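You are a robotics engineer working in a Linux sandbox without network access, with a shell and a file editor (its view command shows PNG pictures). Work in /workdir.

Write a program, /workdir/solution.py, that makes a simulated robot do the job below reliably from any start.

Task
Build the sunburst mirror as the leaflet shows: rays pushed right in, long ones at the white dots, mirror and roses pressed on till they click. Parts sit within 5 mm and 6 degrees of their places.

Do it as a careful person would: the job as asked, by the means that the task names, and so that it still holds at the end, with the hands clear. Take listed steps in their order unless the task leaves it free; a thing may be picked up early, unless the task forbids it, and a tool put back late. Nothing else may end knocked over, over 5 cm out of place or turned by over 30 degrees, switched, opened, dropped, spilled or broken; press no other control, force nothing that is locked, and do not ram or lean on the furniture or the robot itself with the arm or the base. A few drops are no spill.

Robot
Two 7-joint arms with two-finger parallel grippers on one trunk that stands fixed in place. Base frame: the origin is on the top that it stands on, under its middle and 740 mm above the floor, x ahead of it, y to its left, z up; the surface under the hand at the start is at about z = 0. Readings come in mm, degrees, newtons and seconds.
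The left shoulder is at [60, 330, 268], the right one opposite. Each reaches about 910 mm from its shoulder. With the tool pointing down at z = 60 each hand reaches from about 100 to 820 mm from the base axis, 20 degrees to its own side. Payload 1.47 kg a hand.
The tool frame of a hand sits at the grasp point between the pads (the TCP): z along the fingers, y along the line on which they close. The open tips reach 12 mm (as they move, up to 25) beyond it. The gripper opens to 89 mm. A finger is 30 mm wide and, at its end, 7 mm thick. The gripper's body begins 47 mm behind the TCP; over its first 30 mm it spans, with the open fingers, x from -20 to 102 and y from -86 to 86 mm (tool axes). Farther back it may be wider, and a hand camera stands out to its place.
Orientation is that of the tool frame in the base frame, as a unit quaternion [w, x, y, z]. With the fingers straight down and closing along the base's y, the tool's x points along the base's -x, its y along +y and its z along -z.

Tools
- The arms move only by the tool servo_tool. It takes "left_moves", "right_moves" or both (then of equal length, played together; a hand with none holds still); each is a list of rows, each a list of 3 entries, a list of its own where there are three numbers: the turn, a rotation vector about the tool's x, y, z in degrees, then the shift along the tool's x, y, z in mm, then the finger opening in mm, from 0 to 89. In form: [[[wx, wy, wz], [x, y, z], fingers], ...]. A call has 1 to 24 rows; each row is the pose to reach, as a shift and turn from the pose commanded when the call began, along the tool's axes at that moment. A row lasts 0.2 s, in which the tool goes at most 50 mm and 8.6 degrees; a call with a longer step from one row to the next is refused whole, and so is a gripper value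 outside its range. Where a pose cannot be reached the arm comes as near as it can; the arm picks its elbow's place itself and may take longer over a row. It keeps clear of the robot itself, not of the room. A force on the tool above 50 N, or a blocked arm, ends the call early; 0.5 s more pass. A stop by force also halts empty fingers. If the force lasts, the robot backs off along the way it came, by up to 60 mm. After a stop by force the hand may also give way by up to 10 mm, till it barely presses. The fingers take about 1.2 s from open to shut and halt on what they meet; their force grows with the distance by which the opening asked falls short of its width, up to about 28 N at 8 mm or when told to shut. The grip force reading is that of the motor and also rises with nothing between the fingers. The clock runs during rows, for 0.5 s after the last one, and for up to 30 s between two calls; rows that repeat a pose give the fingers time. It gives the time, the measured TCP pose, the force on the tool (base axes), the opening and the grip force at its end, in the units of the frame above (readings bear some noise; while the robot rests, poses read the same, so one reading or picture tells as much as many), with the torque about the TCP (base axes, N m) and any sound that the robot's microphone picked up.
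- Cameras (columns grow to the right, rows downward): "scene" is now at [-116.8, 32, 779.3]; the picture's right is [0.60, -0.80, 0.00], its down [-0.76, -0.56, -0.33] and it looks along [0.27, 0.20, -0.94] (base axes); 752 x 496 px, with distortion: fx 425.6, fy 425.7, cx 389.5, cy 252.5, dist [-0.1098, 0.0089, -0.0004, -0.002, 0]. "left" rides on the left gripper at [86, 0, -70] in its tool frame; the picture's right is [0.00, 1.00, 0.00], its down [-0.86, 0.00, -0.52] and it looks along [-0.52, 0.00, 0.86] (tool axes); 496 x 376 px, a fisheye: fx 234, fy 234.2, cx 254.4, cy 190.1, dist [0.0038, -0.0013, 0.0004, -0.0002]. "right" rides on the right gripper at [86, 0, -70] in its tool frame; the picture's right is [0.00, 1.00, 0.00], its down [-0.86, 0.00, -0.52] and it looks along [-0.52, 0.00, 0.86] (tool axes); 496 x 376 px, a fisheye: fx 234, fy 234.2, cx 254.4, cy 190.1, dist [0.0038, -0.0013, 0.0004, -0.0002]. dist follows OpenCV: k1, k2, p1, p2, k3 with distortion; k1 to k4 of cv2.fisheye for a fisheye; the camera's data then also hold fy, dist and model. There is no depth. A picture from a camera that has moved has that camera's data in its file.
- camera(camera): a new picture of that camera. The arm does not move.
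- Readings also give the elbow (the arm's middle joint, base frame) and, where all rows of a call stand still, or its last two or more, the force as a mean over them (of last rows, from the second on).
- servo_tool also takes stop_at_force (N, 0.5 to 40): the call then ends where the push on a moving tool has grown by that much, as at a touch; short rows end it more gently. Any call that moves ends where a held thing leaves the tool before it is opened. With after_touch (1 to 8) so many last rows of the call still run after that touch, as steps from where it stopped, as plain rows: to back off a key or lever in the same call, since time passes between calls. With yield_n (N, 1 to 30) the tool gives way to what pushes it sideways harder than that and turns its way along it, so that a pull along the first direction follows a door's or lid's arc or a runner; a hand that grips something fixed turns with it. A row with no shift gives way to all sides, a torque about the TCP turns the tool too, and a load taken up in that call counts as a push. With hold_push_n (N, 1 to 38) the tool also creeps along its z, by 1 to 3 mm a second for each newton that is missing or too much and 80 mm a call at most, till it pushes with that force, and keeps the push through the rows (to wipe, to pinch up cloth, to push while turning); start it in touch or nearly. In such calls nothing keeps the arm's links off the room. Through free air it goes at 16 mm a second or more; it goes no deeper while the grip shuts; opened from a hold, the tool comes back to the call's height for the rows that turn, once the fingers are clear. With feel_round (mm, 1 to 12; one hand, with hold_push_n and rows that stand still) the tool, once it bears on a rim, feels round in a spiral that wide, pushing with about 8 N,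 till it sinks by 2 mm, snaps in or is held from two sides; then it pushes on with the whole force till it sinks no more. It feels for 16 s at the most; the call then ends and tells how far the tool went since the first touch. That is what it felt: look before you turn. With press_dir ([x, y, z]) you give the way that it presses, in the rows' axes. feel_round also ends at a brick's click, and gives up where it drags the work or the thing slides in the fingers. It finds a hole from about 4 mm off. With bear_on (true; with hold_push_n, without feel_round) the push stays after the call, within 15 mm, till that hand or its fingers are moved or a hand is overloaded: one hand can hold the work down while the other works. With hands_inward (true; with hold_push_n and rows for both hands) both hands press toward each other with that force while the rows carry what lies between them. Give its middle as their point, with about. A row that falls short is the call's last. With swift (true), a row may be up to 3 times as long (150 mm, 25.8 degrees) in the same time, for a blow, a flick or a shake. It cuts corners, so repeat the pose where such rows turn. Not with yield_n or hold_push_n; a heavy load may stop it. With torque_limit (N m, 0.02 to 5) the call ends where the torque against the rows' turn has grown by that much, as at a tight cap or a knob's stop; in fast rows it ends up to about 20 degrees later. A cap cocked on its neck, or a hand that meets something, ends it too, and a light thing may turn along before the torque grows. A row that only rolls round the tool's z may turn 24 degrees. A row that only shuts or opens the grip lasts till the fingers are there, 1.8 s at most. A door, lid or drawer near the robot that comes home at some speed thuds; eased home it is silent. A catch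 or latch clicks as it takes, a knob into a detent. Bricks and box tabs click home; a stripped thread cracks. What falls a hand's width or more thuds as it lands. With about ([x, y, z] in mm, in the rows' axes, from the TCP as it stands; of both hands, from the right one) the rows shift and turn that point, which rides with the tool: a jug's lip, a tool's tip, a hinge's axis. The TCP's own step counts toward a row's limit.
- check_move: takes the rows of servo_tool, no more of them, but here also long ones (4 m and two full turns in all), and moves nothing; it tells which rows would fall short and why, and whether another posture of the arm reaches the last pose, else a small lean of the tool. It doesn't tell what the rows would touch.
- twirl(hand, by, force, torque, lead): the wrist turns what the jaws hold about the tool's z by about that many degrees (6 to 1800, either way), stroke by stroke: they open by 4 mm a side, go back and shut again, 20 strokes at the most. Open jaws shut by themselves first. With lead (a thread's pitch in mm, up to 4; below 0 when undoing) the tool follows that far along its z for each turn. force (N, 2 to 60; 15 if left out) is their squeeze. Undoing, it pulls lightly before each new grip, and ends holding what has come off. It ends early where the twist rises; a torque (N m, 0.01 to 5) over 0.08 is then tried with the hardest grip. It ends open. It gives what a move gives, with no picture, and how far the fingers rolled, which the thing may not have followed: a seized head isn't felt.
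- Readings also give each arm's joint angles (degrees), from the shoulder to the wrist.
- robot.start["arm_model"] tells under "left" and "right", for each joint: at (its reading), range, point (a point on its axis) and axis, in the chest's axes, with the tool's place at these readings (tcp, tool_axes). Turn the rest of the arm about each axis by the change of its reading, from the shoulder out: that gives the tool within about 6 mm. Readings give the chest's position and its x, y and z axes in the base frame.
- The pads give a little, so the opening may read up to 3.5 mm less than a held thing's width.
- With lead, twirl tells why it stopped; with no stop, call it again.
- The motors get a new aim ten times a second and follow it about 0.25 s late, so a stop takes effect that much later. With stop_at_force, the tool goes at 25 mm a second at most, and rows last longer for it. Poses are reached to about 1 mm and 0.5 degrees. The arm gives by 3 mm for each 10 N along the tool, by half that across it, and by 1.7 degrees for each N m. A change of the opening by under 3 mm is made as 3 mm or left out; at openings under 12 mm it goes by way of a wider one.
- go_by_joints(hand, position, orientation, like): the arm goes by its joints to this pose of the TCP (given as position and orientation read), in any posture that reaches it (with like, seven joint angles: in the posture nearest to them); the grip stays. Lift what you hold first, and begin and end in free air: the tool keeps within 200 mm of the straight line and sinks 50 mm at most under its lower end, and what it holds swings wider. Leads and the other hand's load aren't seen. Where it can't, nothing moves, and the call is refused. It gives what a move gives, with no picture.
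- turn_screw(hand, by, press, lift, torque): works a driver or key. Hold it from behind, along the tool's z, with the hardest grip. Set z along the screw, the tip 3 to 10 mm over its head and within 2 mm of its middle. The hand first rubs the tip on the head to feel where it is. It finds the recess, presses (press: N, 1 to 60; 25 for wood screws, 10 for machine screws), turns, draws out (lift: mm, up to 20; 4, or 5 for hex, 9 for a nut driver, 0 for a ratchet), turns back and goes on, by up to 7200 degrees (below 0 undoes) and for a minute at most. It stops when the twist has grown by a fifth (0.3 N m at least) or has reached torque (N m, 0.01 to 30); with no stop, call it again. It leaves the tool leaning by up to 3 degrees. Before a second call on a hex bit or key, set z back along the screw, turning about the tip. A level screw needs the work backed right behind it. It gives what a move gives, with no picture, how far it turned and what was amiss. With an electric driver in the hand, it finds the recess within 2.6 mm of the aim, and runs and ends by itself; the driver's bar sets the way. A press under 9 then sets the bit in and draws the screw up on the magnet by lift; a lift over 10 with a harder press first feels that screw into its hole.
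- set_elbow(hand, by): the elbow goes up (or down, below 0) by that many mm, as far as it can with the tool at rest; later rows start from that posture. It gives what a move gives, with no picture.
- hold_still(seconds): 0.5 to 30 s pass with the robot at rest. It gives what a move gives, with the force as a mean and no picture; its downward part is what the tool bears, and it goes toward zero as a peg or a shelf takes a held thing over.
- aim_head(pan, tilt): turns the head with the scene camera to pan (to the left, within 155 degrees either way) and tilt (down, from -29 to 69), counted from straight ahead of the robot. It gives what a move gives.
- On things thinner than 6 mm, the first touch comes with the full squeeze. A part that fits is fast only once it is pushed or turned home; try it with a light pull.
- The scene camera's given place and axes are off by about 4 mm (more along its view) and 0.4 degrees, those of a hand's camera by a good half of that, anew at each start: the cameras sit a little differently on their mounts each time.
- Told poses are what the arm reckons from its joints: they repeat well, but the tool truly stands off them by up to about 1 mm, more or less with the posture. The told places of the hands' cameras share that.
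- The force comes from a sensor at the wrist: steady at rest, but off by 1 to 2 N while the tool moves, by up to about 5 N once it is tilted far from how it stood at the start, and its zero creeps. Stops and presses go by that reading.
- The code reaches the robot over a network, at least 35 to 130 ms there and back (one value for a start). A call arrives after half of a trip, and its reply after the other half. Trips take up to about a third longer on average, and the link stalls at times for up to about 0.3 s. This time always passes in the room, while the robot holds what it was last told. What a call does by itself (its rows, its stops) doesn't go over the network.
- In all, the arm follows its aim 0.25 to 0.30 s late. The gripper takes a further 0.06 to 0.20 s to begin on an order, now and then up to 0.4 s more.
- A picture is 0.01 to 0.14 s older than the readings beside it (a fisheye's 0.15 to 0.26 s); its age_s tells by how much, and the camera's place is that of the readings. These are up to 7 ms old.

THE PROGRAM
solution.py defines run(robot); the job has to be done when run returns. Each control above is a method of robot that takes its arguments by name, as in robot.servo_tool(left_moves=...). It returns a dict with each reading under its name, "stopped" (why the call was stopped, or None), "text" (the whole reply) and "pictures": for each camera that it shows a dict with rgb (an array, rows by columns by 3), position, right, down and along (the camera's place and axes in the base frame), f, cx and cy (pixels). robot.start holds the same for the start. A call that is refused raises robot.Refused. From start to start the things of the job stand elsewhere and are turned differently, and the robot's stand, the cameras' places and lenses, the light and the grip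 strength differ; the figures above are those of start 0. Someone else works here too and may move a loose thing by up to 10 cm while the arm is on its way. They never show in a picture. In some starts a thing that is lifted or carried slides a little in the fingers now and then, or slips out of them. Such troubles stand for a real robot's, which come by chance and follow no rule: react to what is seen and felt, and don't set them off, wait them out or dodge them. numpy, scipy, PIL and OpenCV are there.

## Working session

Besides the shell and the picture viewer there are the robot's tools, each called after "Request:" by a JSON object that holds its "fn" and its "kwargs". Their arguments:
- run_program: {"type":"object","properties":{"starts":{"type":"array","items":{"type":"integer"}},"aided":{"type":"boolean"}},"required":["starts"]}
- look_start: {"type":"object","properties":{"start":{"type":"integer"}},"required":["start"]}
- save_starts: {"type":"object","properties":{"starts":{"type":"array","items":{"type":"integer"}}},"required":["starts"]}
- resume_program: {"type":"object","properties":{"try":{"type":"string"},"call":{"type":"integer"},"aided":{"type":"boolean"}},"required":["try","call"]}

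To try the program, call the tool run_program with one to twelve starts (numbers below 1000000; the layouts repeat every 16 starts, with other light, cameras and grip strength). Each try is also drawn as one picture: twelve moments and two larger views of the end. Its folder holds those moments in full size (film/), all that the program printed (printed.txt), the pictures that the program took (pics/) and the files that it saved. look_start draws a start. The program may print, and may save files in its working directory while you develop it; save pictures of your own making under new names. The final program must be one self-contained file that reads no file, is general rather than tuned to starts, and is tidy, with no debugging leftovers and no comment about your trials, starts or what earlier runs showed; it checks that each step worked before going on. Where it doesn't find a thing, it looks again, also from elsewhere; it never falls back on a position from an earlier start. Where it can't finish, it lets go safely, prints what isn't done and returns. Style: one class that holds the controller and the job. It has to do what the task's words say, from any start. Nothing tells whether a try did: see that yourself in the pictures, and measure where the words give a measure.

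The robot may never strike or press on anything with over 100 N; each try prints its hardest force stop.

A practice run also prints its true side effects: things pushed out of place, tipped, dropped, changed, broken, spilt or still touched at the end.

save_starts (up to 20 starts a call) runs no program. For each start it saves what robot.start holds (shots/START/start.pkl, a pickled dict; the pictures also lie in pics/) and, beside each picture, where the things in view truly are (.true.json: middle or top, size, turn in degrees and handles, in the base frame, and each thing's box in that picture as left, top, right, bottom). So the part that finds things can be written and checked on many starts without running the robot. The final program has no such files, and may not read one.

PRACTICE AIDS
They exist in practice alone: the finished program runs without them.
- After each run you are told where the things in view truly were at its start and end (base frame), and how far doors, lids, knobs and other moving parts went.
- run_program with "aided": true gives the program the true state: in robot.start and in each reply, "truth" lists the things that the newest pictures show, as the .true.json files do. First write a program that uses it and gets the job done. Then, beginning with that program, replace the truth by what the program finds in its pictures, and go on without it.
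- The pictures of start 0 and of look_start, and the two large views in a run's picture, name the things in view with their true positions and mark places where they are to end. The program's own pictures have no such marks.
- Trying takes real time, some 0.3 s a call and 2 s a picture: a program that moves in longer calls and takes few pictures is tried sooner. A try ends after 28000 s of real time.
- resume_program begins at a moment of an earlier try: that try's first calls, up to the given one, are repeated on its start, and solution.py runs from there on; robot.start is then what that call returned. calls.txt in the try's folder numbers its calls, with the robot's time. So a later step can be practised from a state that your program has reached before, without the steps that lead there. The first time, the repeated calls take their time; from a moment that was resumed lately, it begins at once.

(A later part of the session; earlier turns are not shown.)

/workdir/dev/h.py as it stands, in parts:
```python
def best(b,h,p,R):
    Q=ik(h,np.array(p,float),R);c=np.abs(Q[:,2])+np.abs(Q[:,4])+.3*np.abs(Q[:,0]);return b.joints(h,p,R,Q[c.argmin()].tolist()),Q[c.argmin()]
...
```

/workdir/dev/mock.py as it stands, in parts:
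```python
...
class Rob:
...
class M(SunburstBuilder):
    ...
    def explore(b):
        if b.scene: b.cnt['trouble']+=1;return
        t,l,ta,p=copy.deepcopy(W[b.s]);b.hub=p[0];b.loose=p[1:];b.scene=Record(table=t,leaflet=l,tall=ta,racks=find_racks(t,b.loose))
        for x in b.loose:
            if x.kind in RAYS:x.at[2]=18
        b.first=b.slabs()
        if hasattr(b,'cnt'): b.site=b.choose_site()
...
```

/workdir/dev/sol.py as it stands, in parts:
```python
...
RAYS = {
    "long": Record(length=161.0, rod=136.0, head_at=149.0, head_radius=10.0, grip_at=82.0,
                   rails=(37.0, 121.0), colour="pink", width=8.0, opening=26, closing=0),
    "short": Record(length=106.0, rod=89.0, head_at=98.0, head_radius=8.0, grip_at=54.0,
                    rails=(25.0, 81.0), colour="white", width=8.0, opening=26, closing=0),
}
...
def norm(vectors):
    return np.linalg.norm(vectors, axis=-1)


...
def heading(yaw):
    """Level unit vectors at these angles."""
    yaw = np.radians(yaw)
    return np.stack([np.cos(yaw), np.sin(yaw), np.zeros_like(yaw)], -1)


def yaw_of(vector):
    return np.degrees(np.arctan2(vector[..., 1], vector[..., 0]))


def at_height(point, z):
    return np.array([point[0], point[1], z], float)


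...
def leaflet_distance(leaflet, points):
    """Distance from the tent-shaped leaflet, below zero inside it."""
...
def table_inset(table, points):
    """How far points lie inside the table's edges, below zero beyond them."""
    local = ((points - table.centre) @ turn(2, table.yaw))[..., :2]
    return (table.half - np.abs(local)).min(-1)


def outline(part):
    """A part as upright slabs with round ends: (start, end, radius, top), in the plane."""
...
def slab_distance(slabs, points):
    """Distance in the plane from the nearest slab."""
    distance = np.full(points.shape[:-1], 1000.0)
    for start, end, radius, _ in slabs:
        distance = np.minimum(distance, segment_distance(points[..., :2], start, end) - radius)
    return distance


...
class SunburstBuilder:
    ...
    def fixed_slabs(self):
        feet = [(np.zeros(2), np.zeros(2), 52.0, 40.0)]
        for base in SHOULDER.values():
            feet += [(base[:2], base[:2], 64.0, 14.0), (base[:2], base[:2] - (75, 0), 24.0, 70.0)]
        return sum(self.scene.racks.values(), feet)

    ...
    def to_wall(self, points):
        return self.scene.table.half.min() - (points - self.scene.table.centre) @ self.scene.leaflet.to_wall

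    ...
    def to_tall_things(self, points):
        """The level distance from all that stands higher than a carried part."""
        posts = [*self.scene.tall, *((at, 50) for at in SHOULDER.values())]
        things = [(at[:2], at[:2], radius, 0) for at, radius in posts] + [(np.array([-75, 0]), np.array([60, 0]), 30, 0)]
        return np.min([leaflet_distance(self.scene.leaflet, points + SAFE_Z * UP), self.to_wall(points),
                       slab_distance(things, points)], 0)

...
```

View /tmp/all.png

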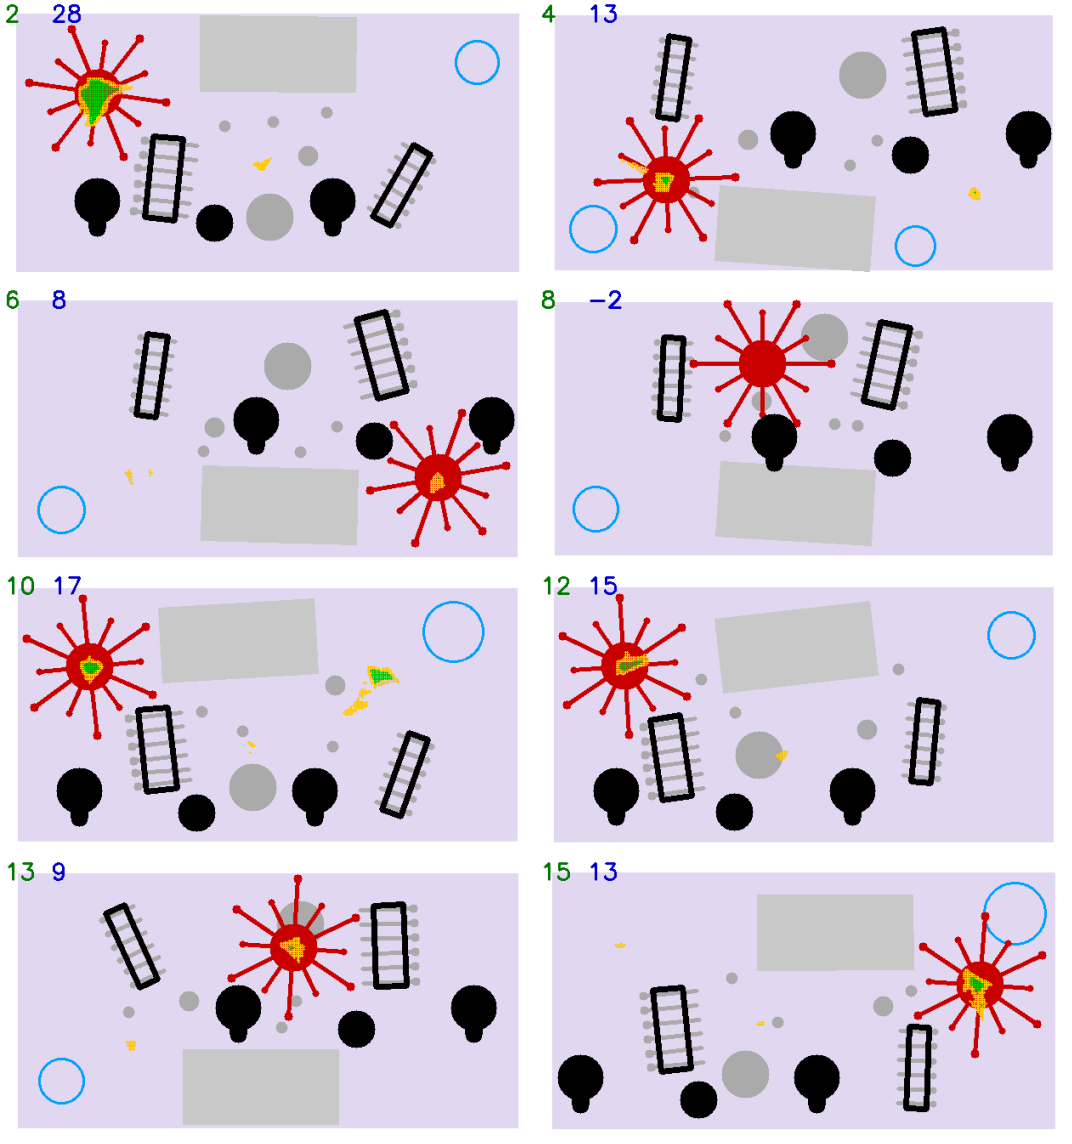

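```bash
cd /workdir && cat > /tmp/b2.py <<'E'
import sys;sys.path.insert(0,'/workdir/dev')
from mock import *
for s in (4,6,8,10,12,13,15):
  for keep in (['short'],[]):
    r=Rob();b=M(r);r.b=b;b.s=s;b.explore();t=b.scene.table
    slabs=b.fixed_slabs()+[x for p in b.loose if p.kind in keep for x in outline(p)]
    grid=t.grid;tall=[(a[:2],a[:2],60,0) for a,r in b.scene.tall]
    R=np.min([slab_distance(slabs+tall,grid),leaflet_distance(b.scene.leaflet,grid),b.to_wall(grid)],0)
    room=lambda p:ndimage.map_coordinates(R,np.moveaxis((p-grid[0,0])[...,:2]/4,-1,0),order=1)
    c=grid.reshape(-1,3);c=c[(room(c)>70)&(table_inset(t,c)>165)];best=np.full(len(c),-99.);by=np.zeros(len(c))
    for yaw in range(0,60,2):
        sp=room(c)-66
        for k in range(12):
            w=heading(yaw+30*k);ray=RAYS['short' if k%2 else 'long']
            for d in np.arange(70,44+ray.head_at,10): sp=np.minimum(sp,room(c+d*w)-4)
            h=c+(44+ray.head_at)*w
            sp=np.minimum(np.minimum(sp,room(h)-ray.head_radius-1),table_inset(t,h)-4)
        by[sp>best]=yaw;best=np.maximum(best,sp)
    o=[]
    for j in np.argsort(-best):
        if best[j]>4 and all(norm(c[j]-c[k])>150 for k in o): o.append(j)
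    print(s,keep,*[f'{c[j][:2]} y{by[j]:.0f} sp{best[j]:.0f} tall{b.to_tall_things(c[j][None])[0]:.0f} |' for j in o])
E
python3 /tmp/b2.py
```

```text
4 ['short'] [-68. 684.] y32 sp13 tall155 | [-104. -180.] y40 sp8 tall152 |
4 [] [-68. 700.] y34 sp17 tall169 | [-104. -180.] y40 sp8 tall152 |
6 ['short'] [-104. -180.] y40 sp8 tall152 | [-92. 688.] y20 sp6 tall147 |
6 [] [-104. -180.] y40 sp8 tall152 | [-88. 640.] y42 sp7 tall160 |
8 ['short']
8 []
10 ['short'] [404. 292.] y8 sp22 tall194 | [ 384. -532.] y40 sp14 tall138 | [ 280. -420.] y20 sp5 tall149 | [ 188. -156.] y32 sp5 tall166 |
10 [] [404. 292.] y8 sp22 tall194 | [ 376. -536.] y42 sp15 tall139 | [ 280. -420.] y20 sp5 tall149 | [ 188. -156.] y32 sp5 tall166 |
12 ['short'] [408. 300.] y10 sp18 tall220 | [ 156. -132.] y40 sp7 tall133 |
12 [] [408. 300.] y10 sp18 tall220 | [ 156. -132.] y40 sp7 tall133 |
13 ['short'] [224. 168.] y52 sp17 tall181 | [-44. 628.] y32 sp5 tall147 |
13 [] [224. 168.] y52 sp17 tall181 | [-36. 628.] y30 sp8 tall149 |
15 ['short'] [ 320. -788.] y56 sp13 tall136 | [432. 208.] y16 sp8 tall204 | [ 208. -168.] y10 sp8 tall164 |
15 [] [ 320. -788.] y56 sp13 tall136 | [432. 208.] y16 sp8 tall204 | [ 208. -168.] y10 sp8 tall164 |
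```

```bash
cd /workdir && cat > /tmp/b3.py <<'E'
import sys;sys.path.insert(0,'/workdir/dev')
from mock import *
for s in map(int,sys.argv[1:]):
  res=[]
  for kind,d in [('long',None)]+[(k,d) for k in RAYS for d in range(0,360,45)]:
    r=Rob();b=M(r);r.b=b;b.s=s;b.explore();t=b.scene.table
    own=[p for p in b.loose if p.kind==kind];sh=np.zeros(3) if d is None else 42*heading(yaw_of(own[0].axis)+d)
    for p in own: p.at=p.at+sh
    b.scene.racks[kind]=[(a+sh[:2],e+sh[:2],x,y) for a,e,x,y in b.scene.racks[kind]]
    if min(table_inset(t,at_height(p,0)) for a,e,_,_ in b.scene.racks[kind] for p in(a,e))<-10: continue
    slabs=b.fixed_slabs()+[x for p in b.loose if p.kind in RAYS for x in outline(p)]
    grid=t.grid;tall=[(a[:2],a[:2],60,0) for a,r in b.scene.tall]
    R=np.min([slab_distance(slabs+tall,grid),leaflet_distance(b.scene.leaflet,grid),b.to_wall(grid)],0)
    room=lambda p:ndimage.map_coordinates(R,np.moveaxis((p-grid[0,0])[...,:2]/4,-1,0),order=1)
    c=grid.reshape(-1,3);c=c[(room(c)>100)&(table_inset(t,c)>165)];best=np.full(len(c),-99.);by=np.zeros(len(c))
    for yaw in range(0,60,3):
        sp=room(c)-66
        for k in range(12):
            w=heading(yaw+30*k);ray=RAYS['short' if k%2 else 'long']
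            for d_ in np.arange(100,44+ray.head_at,14): sp=np.minimum(sp,room(c+d_*w)-4)
            h=c+(44+ray.head_at)*w
            sp=np.minimum(np.minimum(sp,room(h)-ray.head_radius-1),table_inset(t,h)-4)
        by[sp>best]=yaw;best=np.maximum(best,sp)
    j=best.argmax();res.append((d is None,best[j],f'{kind[0]}{d}{sh[:2]}:{c[j][:2]} sp{best[j]:.0f} tall{b.to_tall_things(c[j][None])[0]:.0f} |'))
  print(s,*[x[2] for x in sorted(res,reverse=True)[:5]],flush=True)
E
(python3 /tmp/b3.py 4 6 8 14 > /tmp/o1 & python3 /tmp/b3.py 10 12 13 15 > /tmp/o2; wait); cat /tmp/o1 /tmp/o2 | sed 's/  */ /g; s/\. / /g; s/\.\]/]/g; s/\[ /[/g'
```

```text
4 lNone[0 0]:[-68 684] sp12 tall155 | s315[34 25]:[-52 700] sp28 tall175 | s270[42 -6]:[-36 688] sp23 tall169 | s225[25 -34]:[-28 740] sp23 tall168 | s0[6 42]:[-72 700] sp21 tall167 |
6 lNone[0 0]:[-104 -176] sp8 tall148 | s315[34 25]:[-68 644] sp16 tall166 | s270[42 -6]:[-32 720] sp13 tall158 | s180[-6 -42]:[12 792] sp12 tall155 | s225[25 -34]:[-40 712] sp12 tall158 |
8 lNone[0 0]:[264 364] sp-2 tall157 | s315[32 27]:[-20 644] sp6 tall160 | s225[27 -32]:[4 680] sp2 tall147 | s270[42 -3]:[-8 628] sp2 tall148 | l0[-8 -41]:[240 216] sp1 tall163 |
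14 lNone[0 0]:[104 728] sp26 tall220 | s180[7 -41]:[112 712] sp43 tall234 | s225[34 -24]:[116 708] sp39 tall240 | s135[-24 -34]:[96 720] sp35 tall216 | s270[41 7]:[116 724] sp29 tall233 |
10 lNone[0 0]:[408 300] sp17 tall202 | s270[-40 14]:[368 -516] sp34 tall160 | s315[-38 -18]:[356 -524] sp30 tall161 | l90[-42 -5]:[380 284] sp26 tall188 | l135[-26 -33]:[380 284] sp26 tall188 |
12 lNone[0 0]:[408 308] sp16 tall220 | l90[-42 -6]:[392 296] sp32 tall236 | l135[-25 -34]:[392 300] sp29 tall236 | l45[-34 25]:[404 284] sp25 tall224 | l180[6 -42]:[404 304] sp20 tall224 |
13 lNone[0 0]:[228 184] sp9 tall173 | l0[2 -42]:[228 164] sp20 tall186 | l45[31 -28]:[224 168] sp17 tall181 | l315[-28 -31]:[224 168] sp17 tall181 | s225[39 -15]:[-16 632] sp16 tall159 |
15 lNone[0 0]:[324 -788] sp12 tall133 | s225[-29 31]:[264 -776] sp24 tall192 | s180[2 42]:[276 -780] sp22 tall180 | s270[-42 2]:[296 -800] sp20 tall154 | l90[-42 -4]:[412 208] sp18 tall224 |
```

```bash
cd /workdir; ls; ls dev runs; wc -l src/*; cat src/00_head.py src/10_geometry.py
```

```text
dev
lst.py
pics
runs
shots
solution.py
src
src_016
start0
dev:
base.py
build.sh
cam.py
data.py
e1.py
e10.py
e2.py
e3.py
e4.py
e5.py
e6.py
e7.py
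e8.py
e9.py
ed.py
geo.py
h.py
hook.py
jumps.py
kin.py
lg.sh
mock.py
mockall.sh
mont.py
pics.py
sol.py
t1.py
t2.py
t3.py
t4.py
t_close.py
t_kin.py
t_peg.py
t_ref.py
t_self.py
t_survey.py
truth.pkl
worlds.pkl
x1.py

runs:
002_start3
003_start13
004_start13
005_start13
006_start13
007_start4
008_start4
009_start5
010_start0
010_start1
010_start2
010_start3
010_start4
010_start5
010_start6
010_start7
011_start10
011_start11
011_start12
011_start13
011_start14
011_start15
011_start8
011_start9
012_start13
013_start11
014_start11
015_start11
016_start0
016_start11
016_start13
016_start3
   76 src/00_head.py
  257 src/10_geometry.py
  439 src/20_vision.py
  860 src/30_class.py
 1632 total
"""Builds the sunburst mirror: six long rays, six short rays, the mirror, then three roses.

The table is surveyed with all three cameras, the hub is carried to a place where the whole star
fits, and each part is then found again close up, fitted and checked. Lengths are in mm and angles
in degrees, in the base frame unless said otherwise.
"""
from types import SimpleNamespace as Record

import cv2
import numpy as np
from scipy import ndimage
from scipy.optimize import least_squares
from scipy.sparse.csgraph import dijkstra
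from scipy.spatial.transform import Rotation

HANDS = ("left", "right")
UP = np.array([0.0, 0.0, 1.0])

# The kit.
HUB_RADIUS, HUB_TOP = 66.0, 22.5
DOT_RING, DOT_Z = 60.0, 23.0
PEG_RING, PEG_TOP = 48.0, 33.0
HOLE_Z, HOLE_BOTTOM, HOLE_DEPTH = 12.3, 44.0, 22.0
ROD_RADIUS, RACK_Z, RACK_PITCH = 4.0, 18.0, 40.0
RAYS = {
    "long": Record(length=161.0, rod=136.0, head_at=149.0, head_radius=10.0, grip_at=82.0,
                   rails=(37.0, 121.0), colour="pink", width=8.0, opening=26, closing=0),
    "short": Record(length=106.0, rod=89.0, head_at=98.0, head_radius=8.0, grip_at=54.0,
                    rails=(25.0, 81.0), colour="white", width=8.0, opening=26, closing=0),
}
ROUND = {
    "hub": Record(radius=HUB_RADIUS, height=PEG_TOP, waist=24.5, grip_z=46.5, ground=21.5, width=10.0, opening=36, closing=0),
    "mirror": Record(radius=29.0, height=11.0, waist=6.0, grip_z=25.0, ground=1.0, width=57.6, opening=72, closing=0,
                     pressing=44, hardest=38),
    "rose": Record(radius=16.5, height=29.0, waist=20.0, grip_z=27.0, ground=1.0, width=31.5, opening=48, closing=28,
                   pressing=0, hardest=17),
}
KIT = {**RAYS, **ROUND}
STAGES = ("long", "short", "mirror", "rose")
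LEAFLET = Record(width=436.0, depth=210.0, ridge=142.0, height=275.0)

# The robot. Link shapes are those of the right arm; the left arm is its mirror image.
SHOULDER = {"left": np.array([60.0, 330.0, 268.0]), "right": np.array([60.0, -330.0, 268.0])}
JOINT_SIGN = {"left": np.array([-1.0, 1, -1, 1, -1, 1, -1]), "right": np.ones(7)}
JOINT_LOW = np.array([-175.0, -116, -175, -3, -175, -95, -175])
JOINT_HIGH = np.array([175.0, 118, 175, 181, 175, 178, 175])
JOINT_OFFSET = np.array([[0, 0, 0], [0, 0, 0], [0, 0, 293], [52.5, 0, 0], [-77.5, 0, 342.5],
                         [0, 0, 0], [-76, 0, 97.0]])
FLANGE_TO_TCP, FINGER_TIP = 150.0, 25.0
LINK_CAPSULES = [
    (0, (0, 0, -250), (0, 0, 0), 48), (0, (0, 30, 0), (0, 50, 0), 48),
    (1, (0, 85, 0), (0, 85, 110), 40), (1, (0, 55, 115), (0, 0, 125), 44),
    (1, (0, 0, 160), (0, 0, 200), 44), (2, (20, 20, -50), (45, 40, -10), 42),
    (2, (52, 0, 0), (52, -65, 0), 42), (3, (-25, -65, 30), (-77, -65, 90), 38),
    (3, (-77, 0, 100), (-77, 0, 180), 44), (4, (0, -5, -135), (0, -15, -100), 40),
    (4, (0, -60, -80), (0, -60, 0), 34), (5, (0, -10, 0), (0, 20, 0), 42),
    (5, (-76, 0, -5), (-76, 0, 70), 42), (6, (0, 0, -135), (0, 0, -95), 38),
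    (6, (0, -28, -72), (0, 28, -72), 30), (6, (50, 0, -82), (88, 0, -76), 22),
    (6, (-42, 0, -92), (-42, 0, -92), 25),
]
MAST_CAPSULES = [((0, 0, 0), (0, 0, 20), 52), ((-75, 0, 70), (60, 0, 70), 30),
                 ((0, 0, 80), (-100, 0, 750), 28), ((-110, 0, 780), (-110, 0, 820), 75)]
SURVEYING = (-30.0, 0, 115, 0, 89, 0)  # all joints but the first
PARKED = np.array([-90.0, -5, 0, 95, 0, 90, 0])
CAMERA_AT = np.array([86.0, 0, -70])
FINGER_BACK = 8.0  # from the middle of the shut fingers to where they touch a ray's head
ARM_GIVE, GRIP_GIVE = 0.25, 0.3  # mm for each newton: the arm sideways, a held ray at its tip

# The way of working.
SAFE_Z = 60.0  # all that lies on the table is lower
LANE = 28.0  # a ray sets out this far from its place
ENTRY = 6.5  # so far a held ray goes into its hole; any farther and it would shove the loose hub away
OVERSHOOT = 0.4  # a ray is pushed this much past the bottom of its hole
GOOD_GAP, WORST_GAP = 2.2, 3.4  # a ray is pushed till it stands out by less than the first, and again from the second
BLOCKED = 90.0  # the cost of a lane that can't be used, so that the hub has to be turned
PATIENCE = 18  # steps in a row that may pass without another part getting home


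# ---------------------------------------------------------------- geometry

def norm(vectors):
    return np.linalg.norm(vectors, axis=-1)


def wrap(angle, period=360.0):
    return (angle + period / 2) % period - period / 2


def heading(yaw):
    """Level unit vectors at these angles."""
    yaw = np.radians(yaw)
    return np.stack([np.cos(yaw), np.sin(yaw), np.zeros_like(yaw)], -1)


def yaw_of(vector):
    return np.degrees(np.arctan2(vector[..., 1], vector[..., 0]))


def at_height(point, z):
    return np.array([point[0], point[1], z], float)


def turn(axis, angle):
    """Rotation matrices about x (0), y (1) or z (2), for any array of angles."""
    angle = np.radians(angle)
    i, j = (axis + 1) % 3, (axis + 2) % 3
    matrix = np.zeros(np.shape(angle) + (3, 3))
    matrix[..., axis, axis] = 1
    matrix[..., i, i] = matrix[..., j, j] = np.cos(angle)
    matrix[..., j, i] = np.sin(angle)
    matrix[..., i, j] = -matrix[..., j, i]
    return matrix


def tool_down(yaw, pitch=0.0, roll=0.0):
    """Tool axes with the fingers down and the camera's side toward yaw, then leaned."""
    return turn(2, yaw) @ turn(0, 180.0) @ turn(1, pitch) @ turn(0, roll)


def segment_distance(points, start, end):
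    along = np.subtract(end, start)
    offset = points - start
    share = np.clip(offset @ along / max(along @ along, 1e-9), 0, 1)
    return norm(offset - share[..., None] * along)


def forward_kinematics(hand, joints):
    """Origins and axes of the seven links for each row of joint angles; the last is the tool."""
    angles = np.atleast_2d(joints) * JOINT_SIGN[hand]
    origin, axes = np.tile(SHOULDER[hand], (len(angles), 1)), np.eye(3)
    origins, frames = [], []
    for j in range(7):
        origin = origin + axes @ JOINT_OFFSET[j]
        axes = axes @ turn(1 if j % 2 else 2, angles[:, j])
        origins.append(origin)
        frames.append(axes)
    origins[-1] = origin + FLANGE_TO_TCP * axes[:, :, 2]
    frames[-1] = axes * [-1, -1, 1]
    return np.stack(origins, 1), np.stack(frames, 1)


def inverse_kinematics(hand, position, axes):
    """All postures that put the tool at this pose, for a sweep of the last joint."""
    q7 = np.arange(-162.0, 163, 6)
    wrist_axes = (axes * [-1, -1, 1]) @ turn(2, -q7)
    wrist = position - FLANGE_TO_TCP * axes[:, 2] - wrist_axes @ JOINT_OFFSET[6]
    back = np.einsum("nji,nj->ni", wrist_axes, SHOULDER[hand] - wrist)
    upper, fore = JOINT_OFFSET[2] + JOINT_OFFSET[3], JOINT_OFFSET[4]
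    straight = np.arctan2(upper[0], upper[2]) - np.arctan2(fore[0], fore[2])
    found = []
    with np.errstate(invalid="ignore"):
        bend = (norm(back) ** 2 - upper @ upper - fore @ fore) / (2 * norm(upper) * norm(fore))
        q4 = np.degrees(np.arccos(bend) + straight)
        arm = turn(1, -q4) @ -upper - fore
        spread = np.arccos(arm[:, 2] / np.hypot(back[:, 0], back[:, 2]))
        for wrist_side in (1, -1):
            q6 = np.degrees(np.arctan2(-back[:, 0], back[:, 2]) + wrist_side * spread)
            q5 = -yaw_of(np.einsum("nij,nj->ni", turn(1, q6), back) * np.sign(arm[:, :1]))
            top = wrist_axes @ turn(1, -q6) @ turn(2, -q5) @ turn(1, -q4)
            for side in (1, -1):
                q1, q3 = yaw_of(side * top[:, :, 2]), yaw_of(side * top[:, 2] * [-1, 1, 0])
                q2 = side * np.degrees(np.arccos(top[:, 2, 2]))
                found.append(np.stack([q1, q2, q3, q4, q5, q6, q7], 1))
        joints = wrap(np.concatenate(found) * JOINT_SIGN[hand])
        return joints[joint_room(joints) > 0]


def joint_room(joints):
    """Degrees to spare before a joint comes near its end or the elbow near straight."""
    room = np.minimum(joints - JOINT_LOW, JOINT_HIGH - joints).min(-1) - 8
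    return np.minimum(room, 2 * (joints[..., 3] - 40))


def wrist_side(joints):
    """Which way round the wrist is: 0 as a rule, else 1 or -1. It can't change over with a load held upright."""
    return np.where(joints[..., 5] > 0, 0, np.sign(joints[..., 4]))


def follow(hand, joints, position, axes):
    """The postures in which a short straight tool move ends: the least change of the joints."""
    for _ in range(2):
        origins, frames = forward_kinematics(hand, joints)
        spin = np.stack([frames[:, j, :, 1 if j % 2 else 2] for j in range(7)], 1)
        spin = spin * JOINT_SIGN[hand][:, None]
        rates = np.concatenate([np.cross(spin, origins[:, -1:] - origins), 200 * spin], 2)
        twist = Rotation.from_matrix(axes @ frames[:, -1].transpose(0, 2, 1)).as_rotvec()
        error = np.concatenate([position - origins[:, -1], 200 * twist], 1)[..., None]
        step = rates @ np.linalg.solve(rates.transpose(0, 2, 1) @ rates + 9 * np.eye(6), error)
        joints = joints + np.degrees(step[..., 0])
    return joints


def capsule_balls(start, end, radius):
    count = int(np.ceil(norm(np.subtract(end, start)) / 43)) + 1
    return [(*centre, radius) for centre in np.linspace(start, end, count)]


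def arm_balls(hand, opening, load=()):
    """Balls that fill an arm and its load, each with its link and the gaps it is to keep."""
    half, drawn = opening / 2, FINGER_TIP - finger_reach(opening)
    fingers = [(0, side * (half + y), z, 17) for side in (1, -1) for y, z in ((-4, 8 - drawn), (4, -22 - drawn), (26, -54))]
    rows = [(link, *ball, 22 if link < 4 else 12, 25) for link, *capsule in LINK_CAPSULES for ball in capsule_balls(*capsule)]
    rows += [(6, *ball, 3, 16) for ball in fingers] + [(6, *ball, 0, 0) for ball in load]
    rows = np.array(rows)
    return Record(link=rows[:, 0].astype(int), centre=rows[:, 1:4] * np.where(rows[:, :1] < 6, [1, JOINT_SIGN[hand][0], 1], 1),
                  radius=rows[:, 4], gap=rows[:, 5], own_gap=rows[:, 6])


def place_balls(hand, joints, balls):
    origins, frames = forward_kinematics(hand, joints)
    return origins[:, balls.link] + np.einsum("nbij,bj->nbi", frames[:, balls.link], balls.centre)


def all_distances(first, second):
    """Distances between each of the first points and each of the second."""
    square = (first ** 2).sum(-1)[..., None] + (second ** 2).sum(-1)[..., None, :]
    return np.sqrt(np.abs(square - 2 * first @ np.swapaxes(second, -1, -2)))


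def finger_reach(opening):
    """How far the finger tips stand beyond the TCP; they draw back as they open."""
    return np.interp(opening, [0, 40, 58, 75, 89], [FINGER_TIP, FINGER_TIP, 23.5, 19.5, 13])


def finger_balls(opening):
    """Balls (x, y, z, radius in the tool frame) that fill the two fingers."""
    half, tip = opening / 2, finger_reach(opening)
    balls = [(x, half + 3.5, tip - 4, 4) for x in (-11.5, -4, 4, 11.5)]
    balls += [(x, half + 6, tip - 23, 6.5) for x in (-9, 0, 9)]
    balls += [(x, half + 8, tip - 45, 10) for x in (-6, 6)] + [(0, half + 26, -54, 18)]
    return np.concatenate([balls, np.multiply(balls, [1, -1, 1, 1])])


def leaflet_distance(leaflet, points):
    """Distance from the tent-shaped leaflet, below zero inside it."""
    back, side, z = np.moveaxis((points - leaflet.foot) @ turn(2, leaflet.yaw), -1, 0)
    rear = LEAFLET.depth - LEAFLET.ridge
    faces = np.max([(LEAFLET.ridge * z - LEAFLET.height * back) / np.hypot(LEAFLET.ridge, LEAFLET.height),
                    (rear * z + LEAFLET.height * (back - LEAFLET.depth)) / np.hypot(rear, LEAFLET.height),
                    z - LEAFLET.height], 0)
    ends = np.abs(side) - LEAFLET.width / 2
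    return np.where(np.minimum(faces, ends) > 0, np.hypot(faces, ends), np.maximum(faces, ends))


def table_inset(table, points):
    """How far points lie inside the table's edges, below zero beyond them."""
    local = ((points - table.centre) @ turn(2, table.yaw))[..., :2]
    return (table.half - np.abs(local)).min(-1)


def outline(part):
    """A part as upright slabs with round ends: (start, end, radius, top), in the plane."""
    if part.kind in ROUND:
        shape, centre = ROUND[part.kind], part.at[:2]
        return [(centre, centre, shape.radius, HUB_TOP if part.kind == "hub" else part.at[2] + shape.height)]
    ray = RAYS[part.kind]
    head = part.at + ray.head_at * part.axis
    return [(part.at[:2], head[:2], ROD_RADIUS, head[2] + ROD_RADIUS),
            (head[:2], head[:2], ray.head_radius + 1, head[2] + ray.head_radius)]


def lane(seat):
    """The slabs over which a ray and the fingers pass on the way to its seat."""
    ray = RAYS[seat.kind]
    spans = (0, ray.head_at + LANE, ray.head_radius + 1), (ray.grip_at, ray.grip_at + LANE, 22), (ray.length, ray.length + 22, 17)
    return [((seat.at + start * seat.axis)[:2], (seat.at + end * seat.axis)[:2], radius, 0) for start, end, radius in spans]


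def hub_shift(first, second):
    """About how far apart the rays of two hubs lie."""
    return norm(first.at - second.at) + 2.5 * abs(wrap(first.yaw - second.yaw, 60))


def slab_distance(slabs, points):
    """Distance in the plane from the nearest slab."""
    distance = np.full(points.shape[:-1], 1000.0)
    for start, end, radius, _ in slabs:
        distance = np.minimum(distance, segment_distance(points[..., :2], start, end) - radius)
    return distance


def finger_gap(slabs, position, axes, opening):
    """The least distance between the fingers and any slab."""
    balls = finger_balls(opening)
    centres = position + balls[:, :3] @ axes.T
    return min([(np.maximum(segment_distance(centres[:, :2], start, end) - radius, centres[:, 2] - top) - balls[:, 3]).min()
                for start, end, radius, top in slabs if segment_distance(position[:2], start, end) < radius + 90], default=50)


def middle_of(part):
    return part.at + part.axis * RAYS[part.kind].length / 2 if part.kind in RAYS else part.at


def part_balls(part):
    """Balls (x, y, z, radius) that fill a part."""
    if part.kind in RAYS:
        ray = RAYS[part.kind]
        rod = [(*(part.at + along * part.axis), 6) for along in np.linspace(5, ray.rod - 15, 5)]
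        return np.array(rod + [(*(part.at + ray.head_at * part.axis), ray.head_radius + 2)])
    if part.kind == "rose":
        return np.array([(*(part.at + 16 * UP), 17)])
    rim = ROUND[part.kind].radius - 9
    return np.array([(*(part.at + 10 * UP + rim * way), 10) for way in heading(np.arange(0, 360, 30 if rim > 30 else 60))])


def grasp_styles(kind):
    """Ways to hold a part. Only plain ones serve for fitting it; those of one family hold it alike."""
    if kind in RAYS:
        styles = [Record(spin=spin, pitch=pitch, roll=roll, slide=slide, family=spin, plain=not (pitch or slide),
                         cost=spin / 180 * 10 + abs(roll) * 0.9 + abs(pitch) * 0.6 + abs(slide) * 0.6)
                  for spin in (0, 180) for pitch in (0, 15, -15, 30, -30) for roll in (0, 10, -10, 20, -20)
                  for slide in (0, 25, -25) if not (slide and roll)]
    else:
        styles = [Record(spin=spin, pitch=pitch, roll=0, slide=0, family=0, plain=not pitch, cost=abs(pitch) * 0.7)
                  for spin in range(0, 360, 30) for pitch in (0, 14, -14, 28, -28, 42, -42)]
    return sorted(styles, key=lambda style: style.cost)


def grasp_pose(part, style):
    """The tool's position and axes for holding a part in this style, with the finger tips off the ground."""
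    if part.kind in RAYS:
        forward = part.axis * (1 if style.spin else -1)
        axes = tool_down(yaw_of(forward), np.degrees(np.arcsin(forward[2])), style.roll) @ turn(1, style.pitch)
        contact = part.at + (RAYS[part.kind].grip_at + style.slide) * part.axis
        depth, ground, opening = FINGER_TIP - 8, 1.0, 18
    else:
        shape = ROUND[part.kind]
        axes = tool_down(part.yaw + style.spin, style.pitch)
        contact = part.at + shape.waist * UP + 7 * np.sign(style.pitch) * axes[:, 0]
        depth, ground, opening = shape.grip_z - shape.waist, part.at[2] + shape.ground, shape.width
    lowest = (finger_reach(opening) - depth) * -axes[2, 2] + 15 * abs(axes[2, 0]) + (opening / 2 + 7) * abs(axes[2, 1])
    depth += max(ground - (contact[2] - lowest), 0) / -axes[2, 2]
    return (contact - depth * axes[:, 2], axes) if depth <= finger_reach(opening) - 2.5 * (part.kind in RAYS) else None
```

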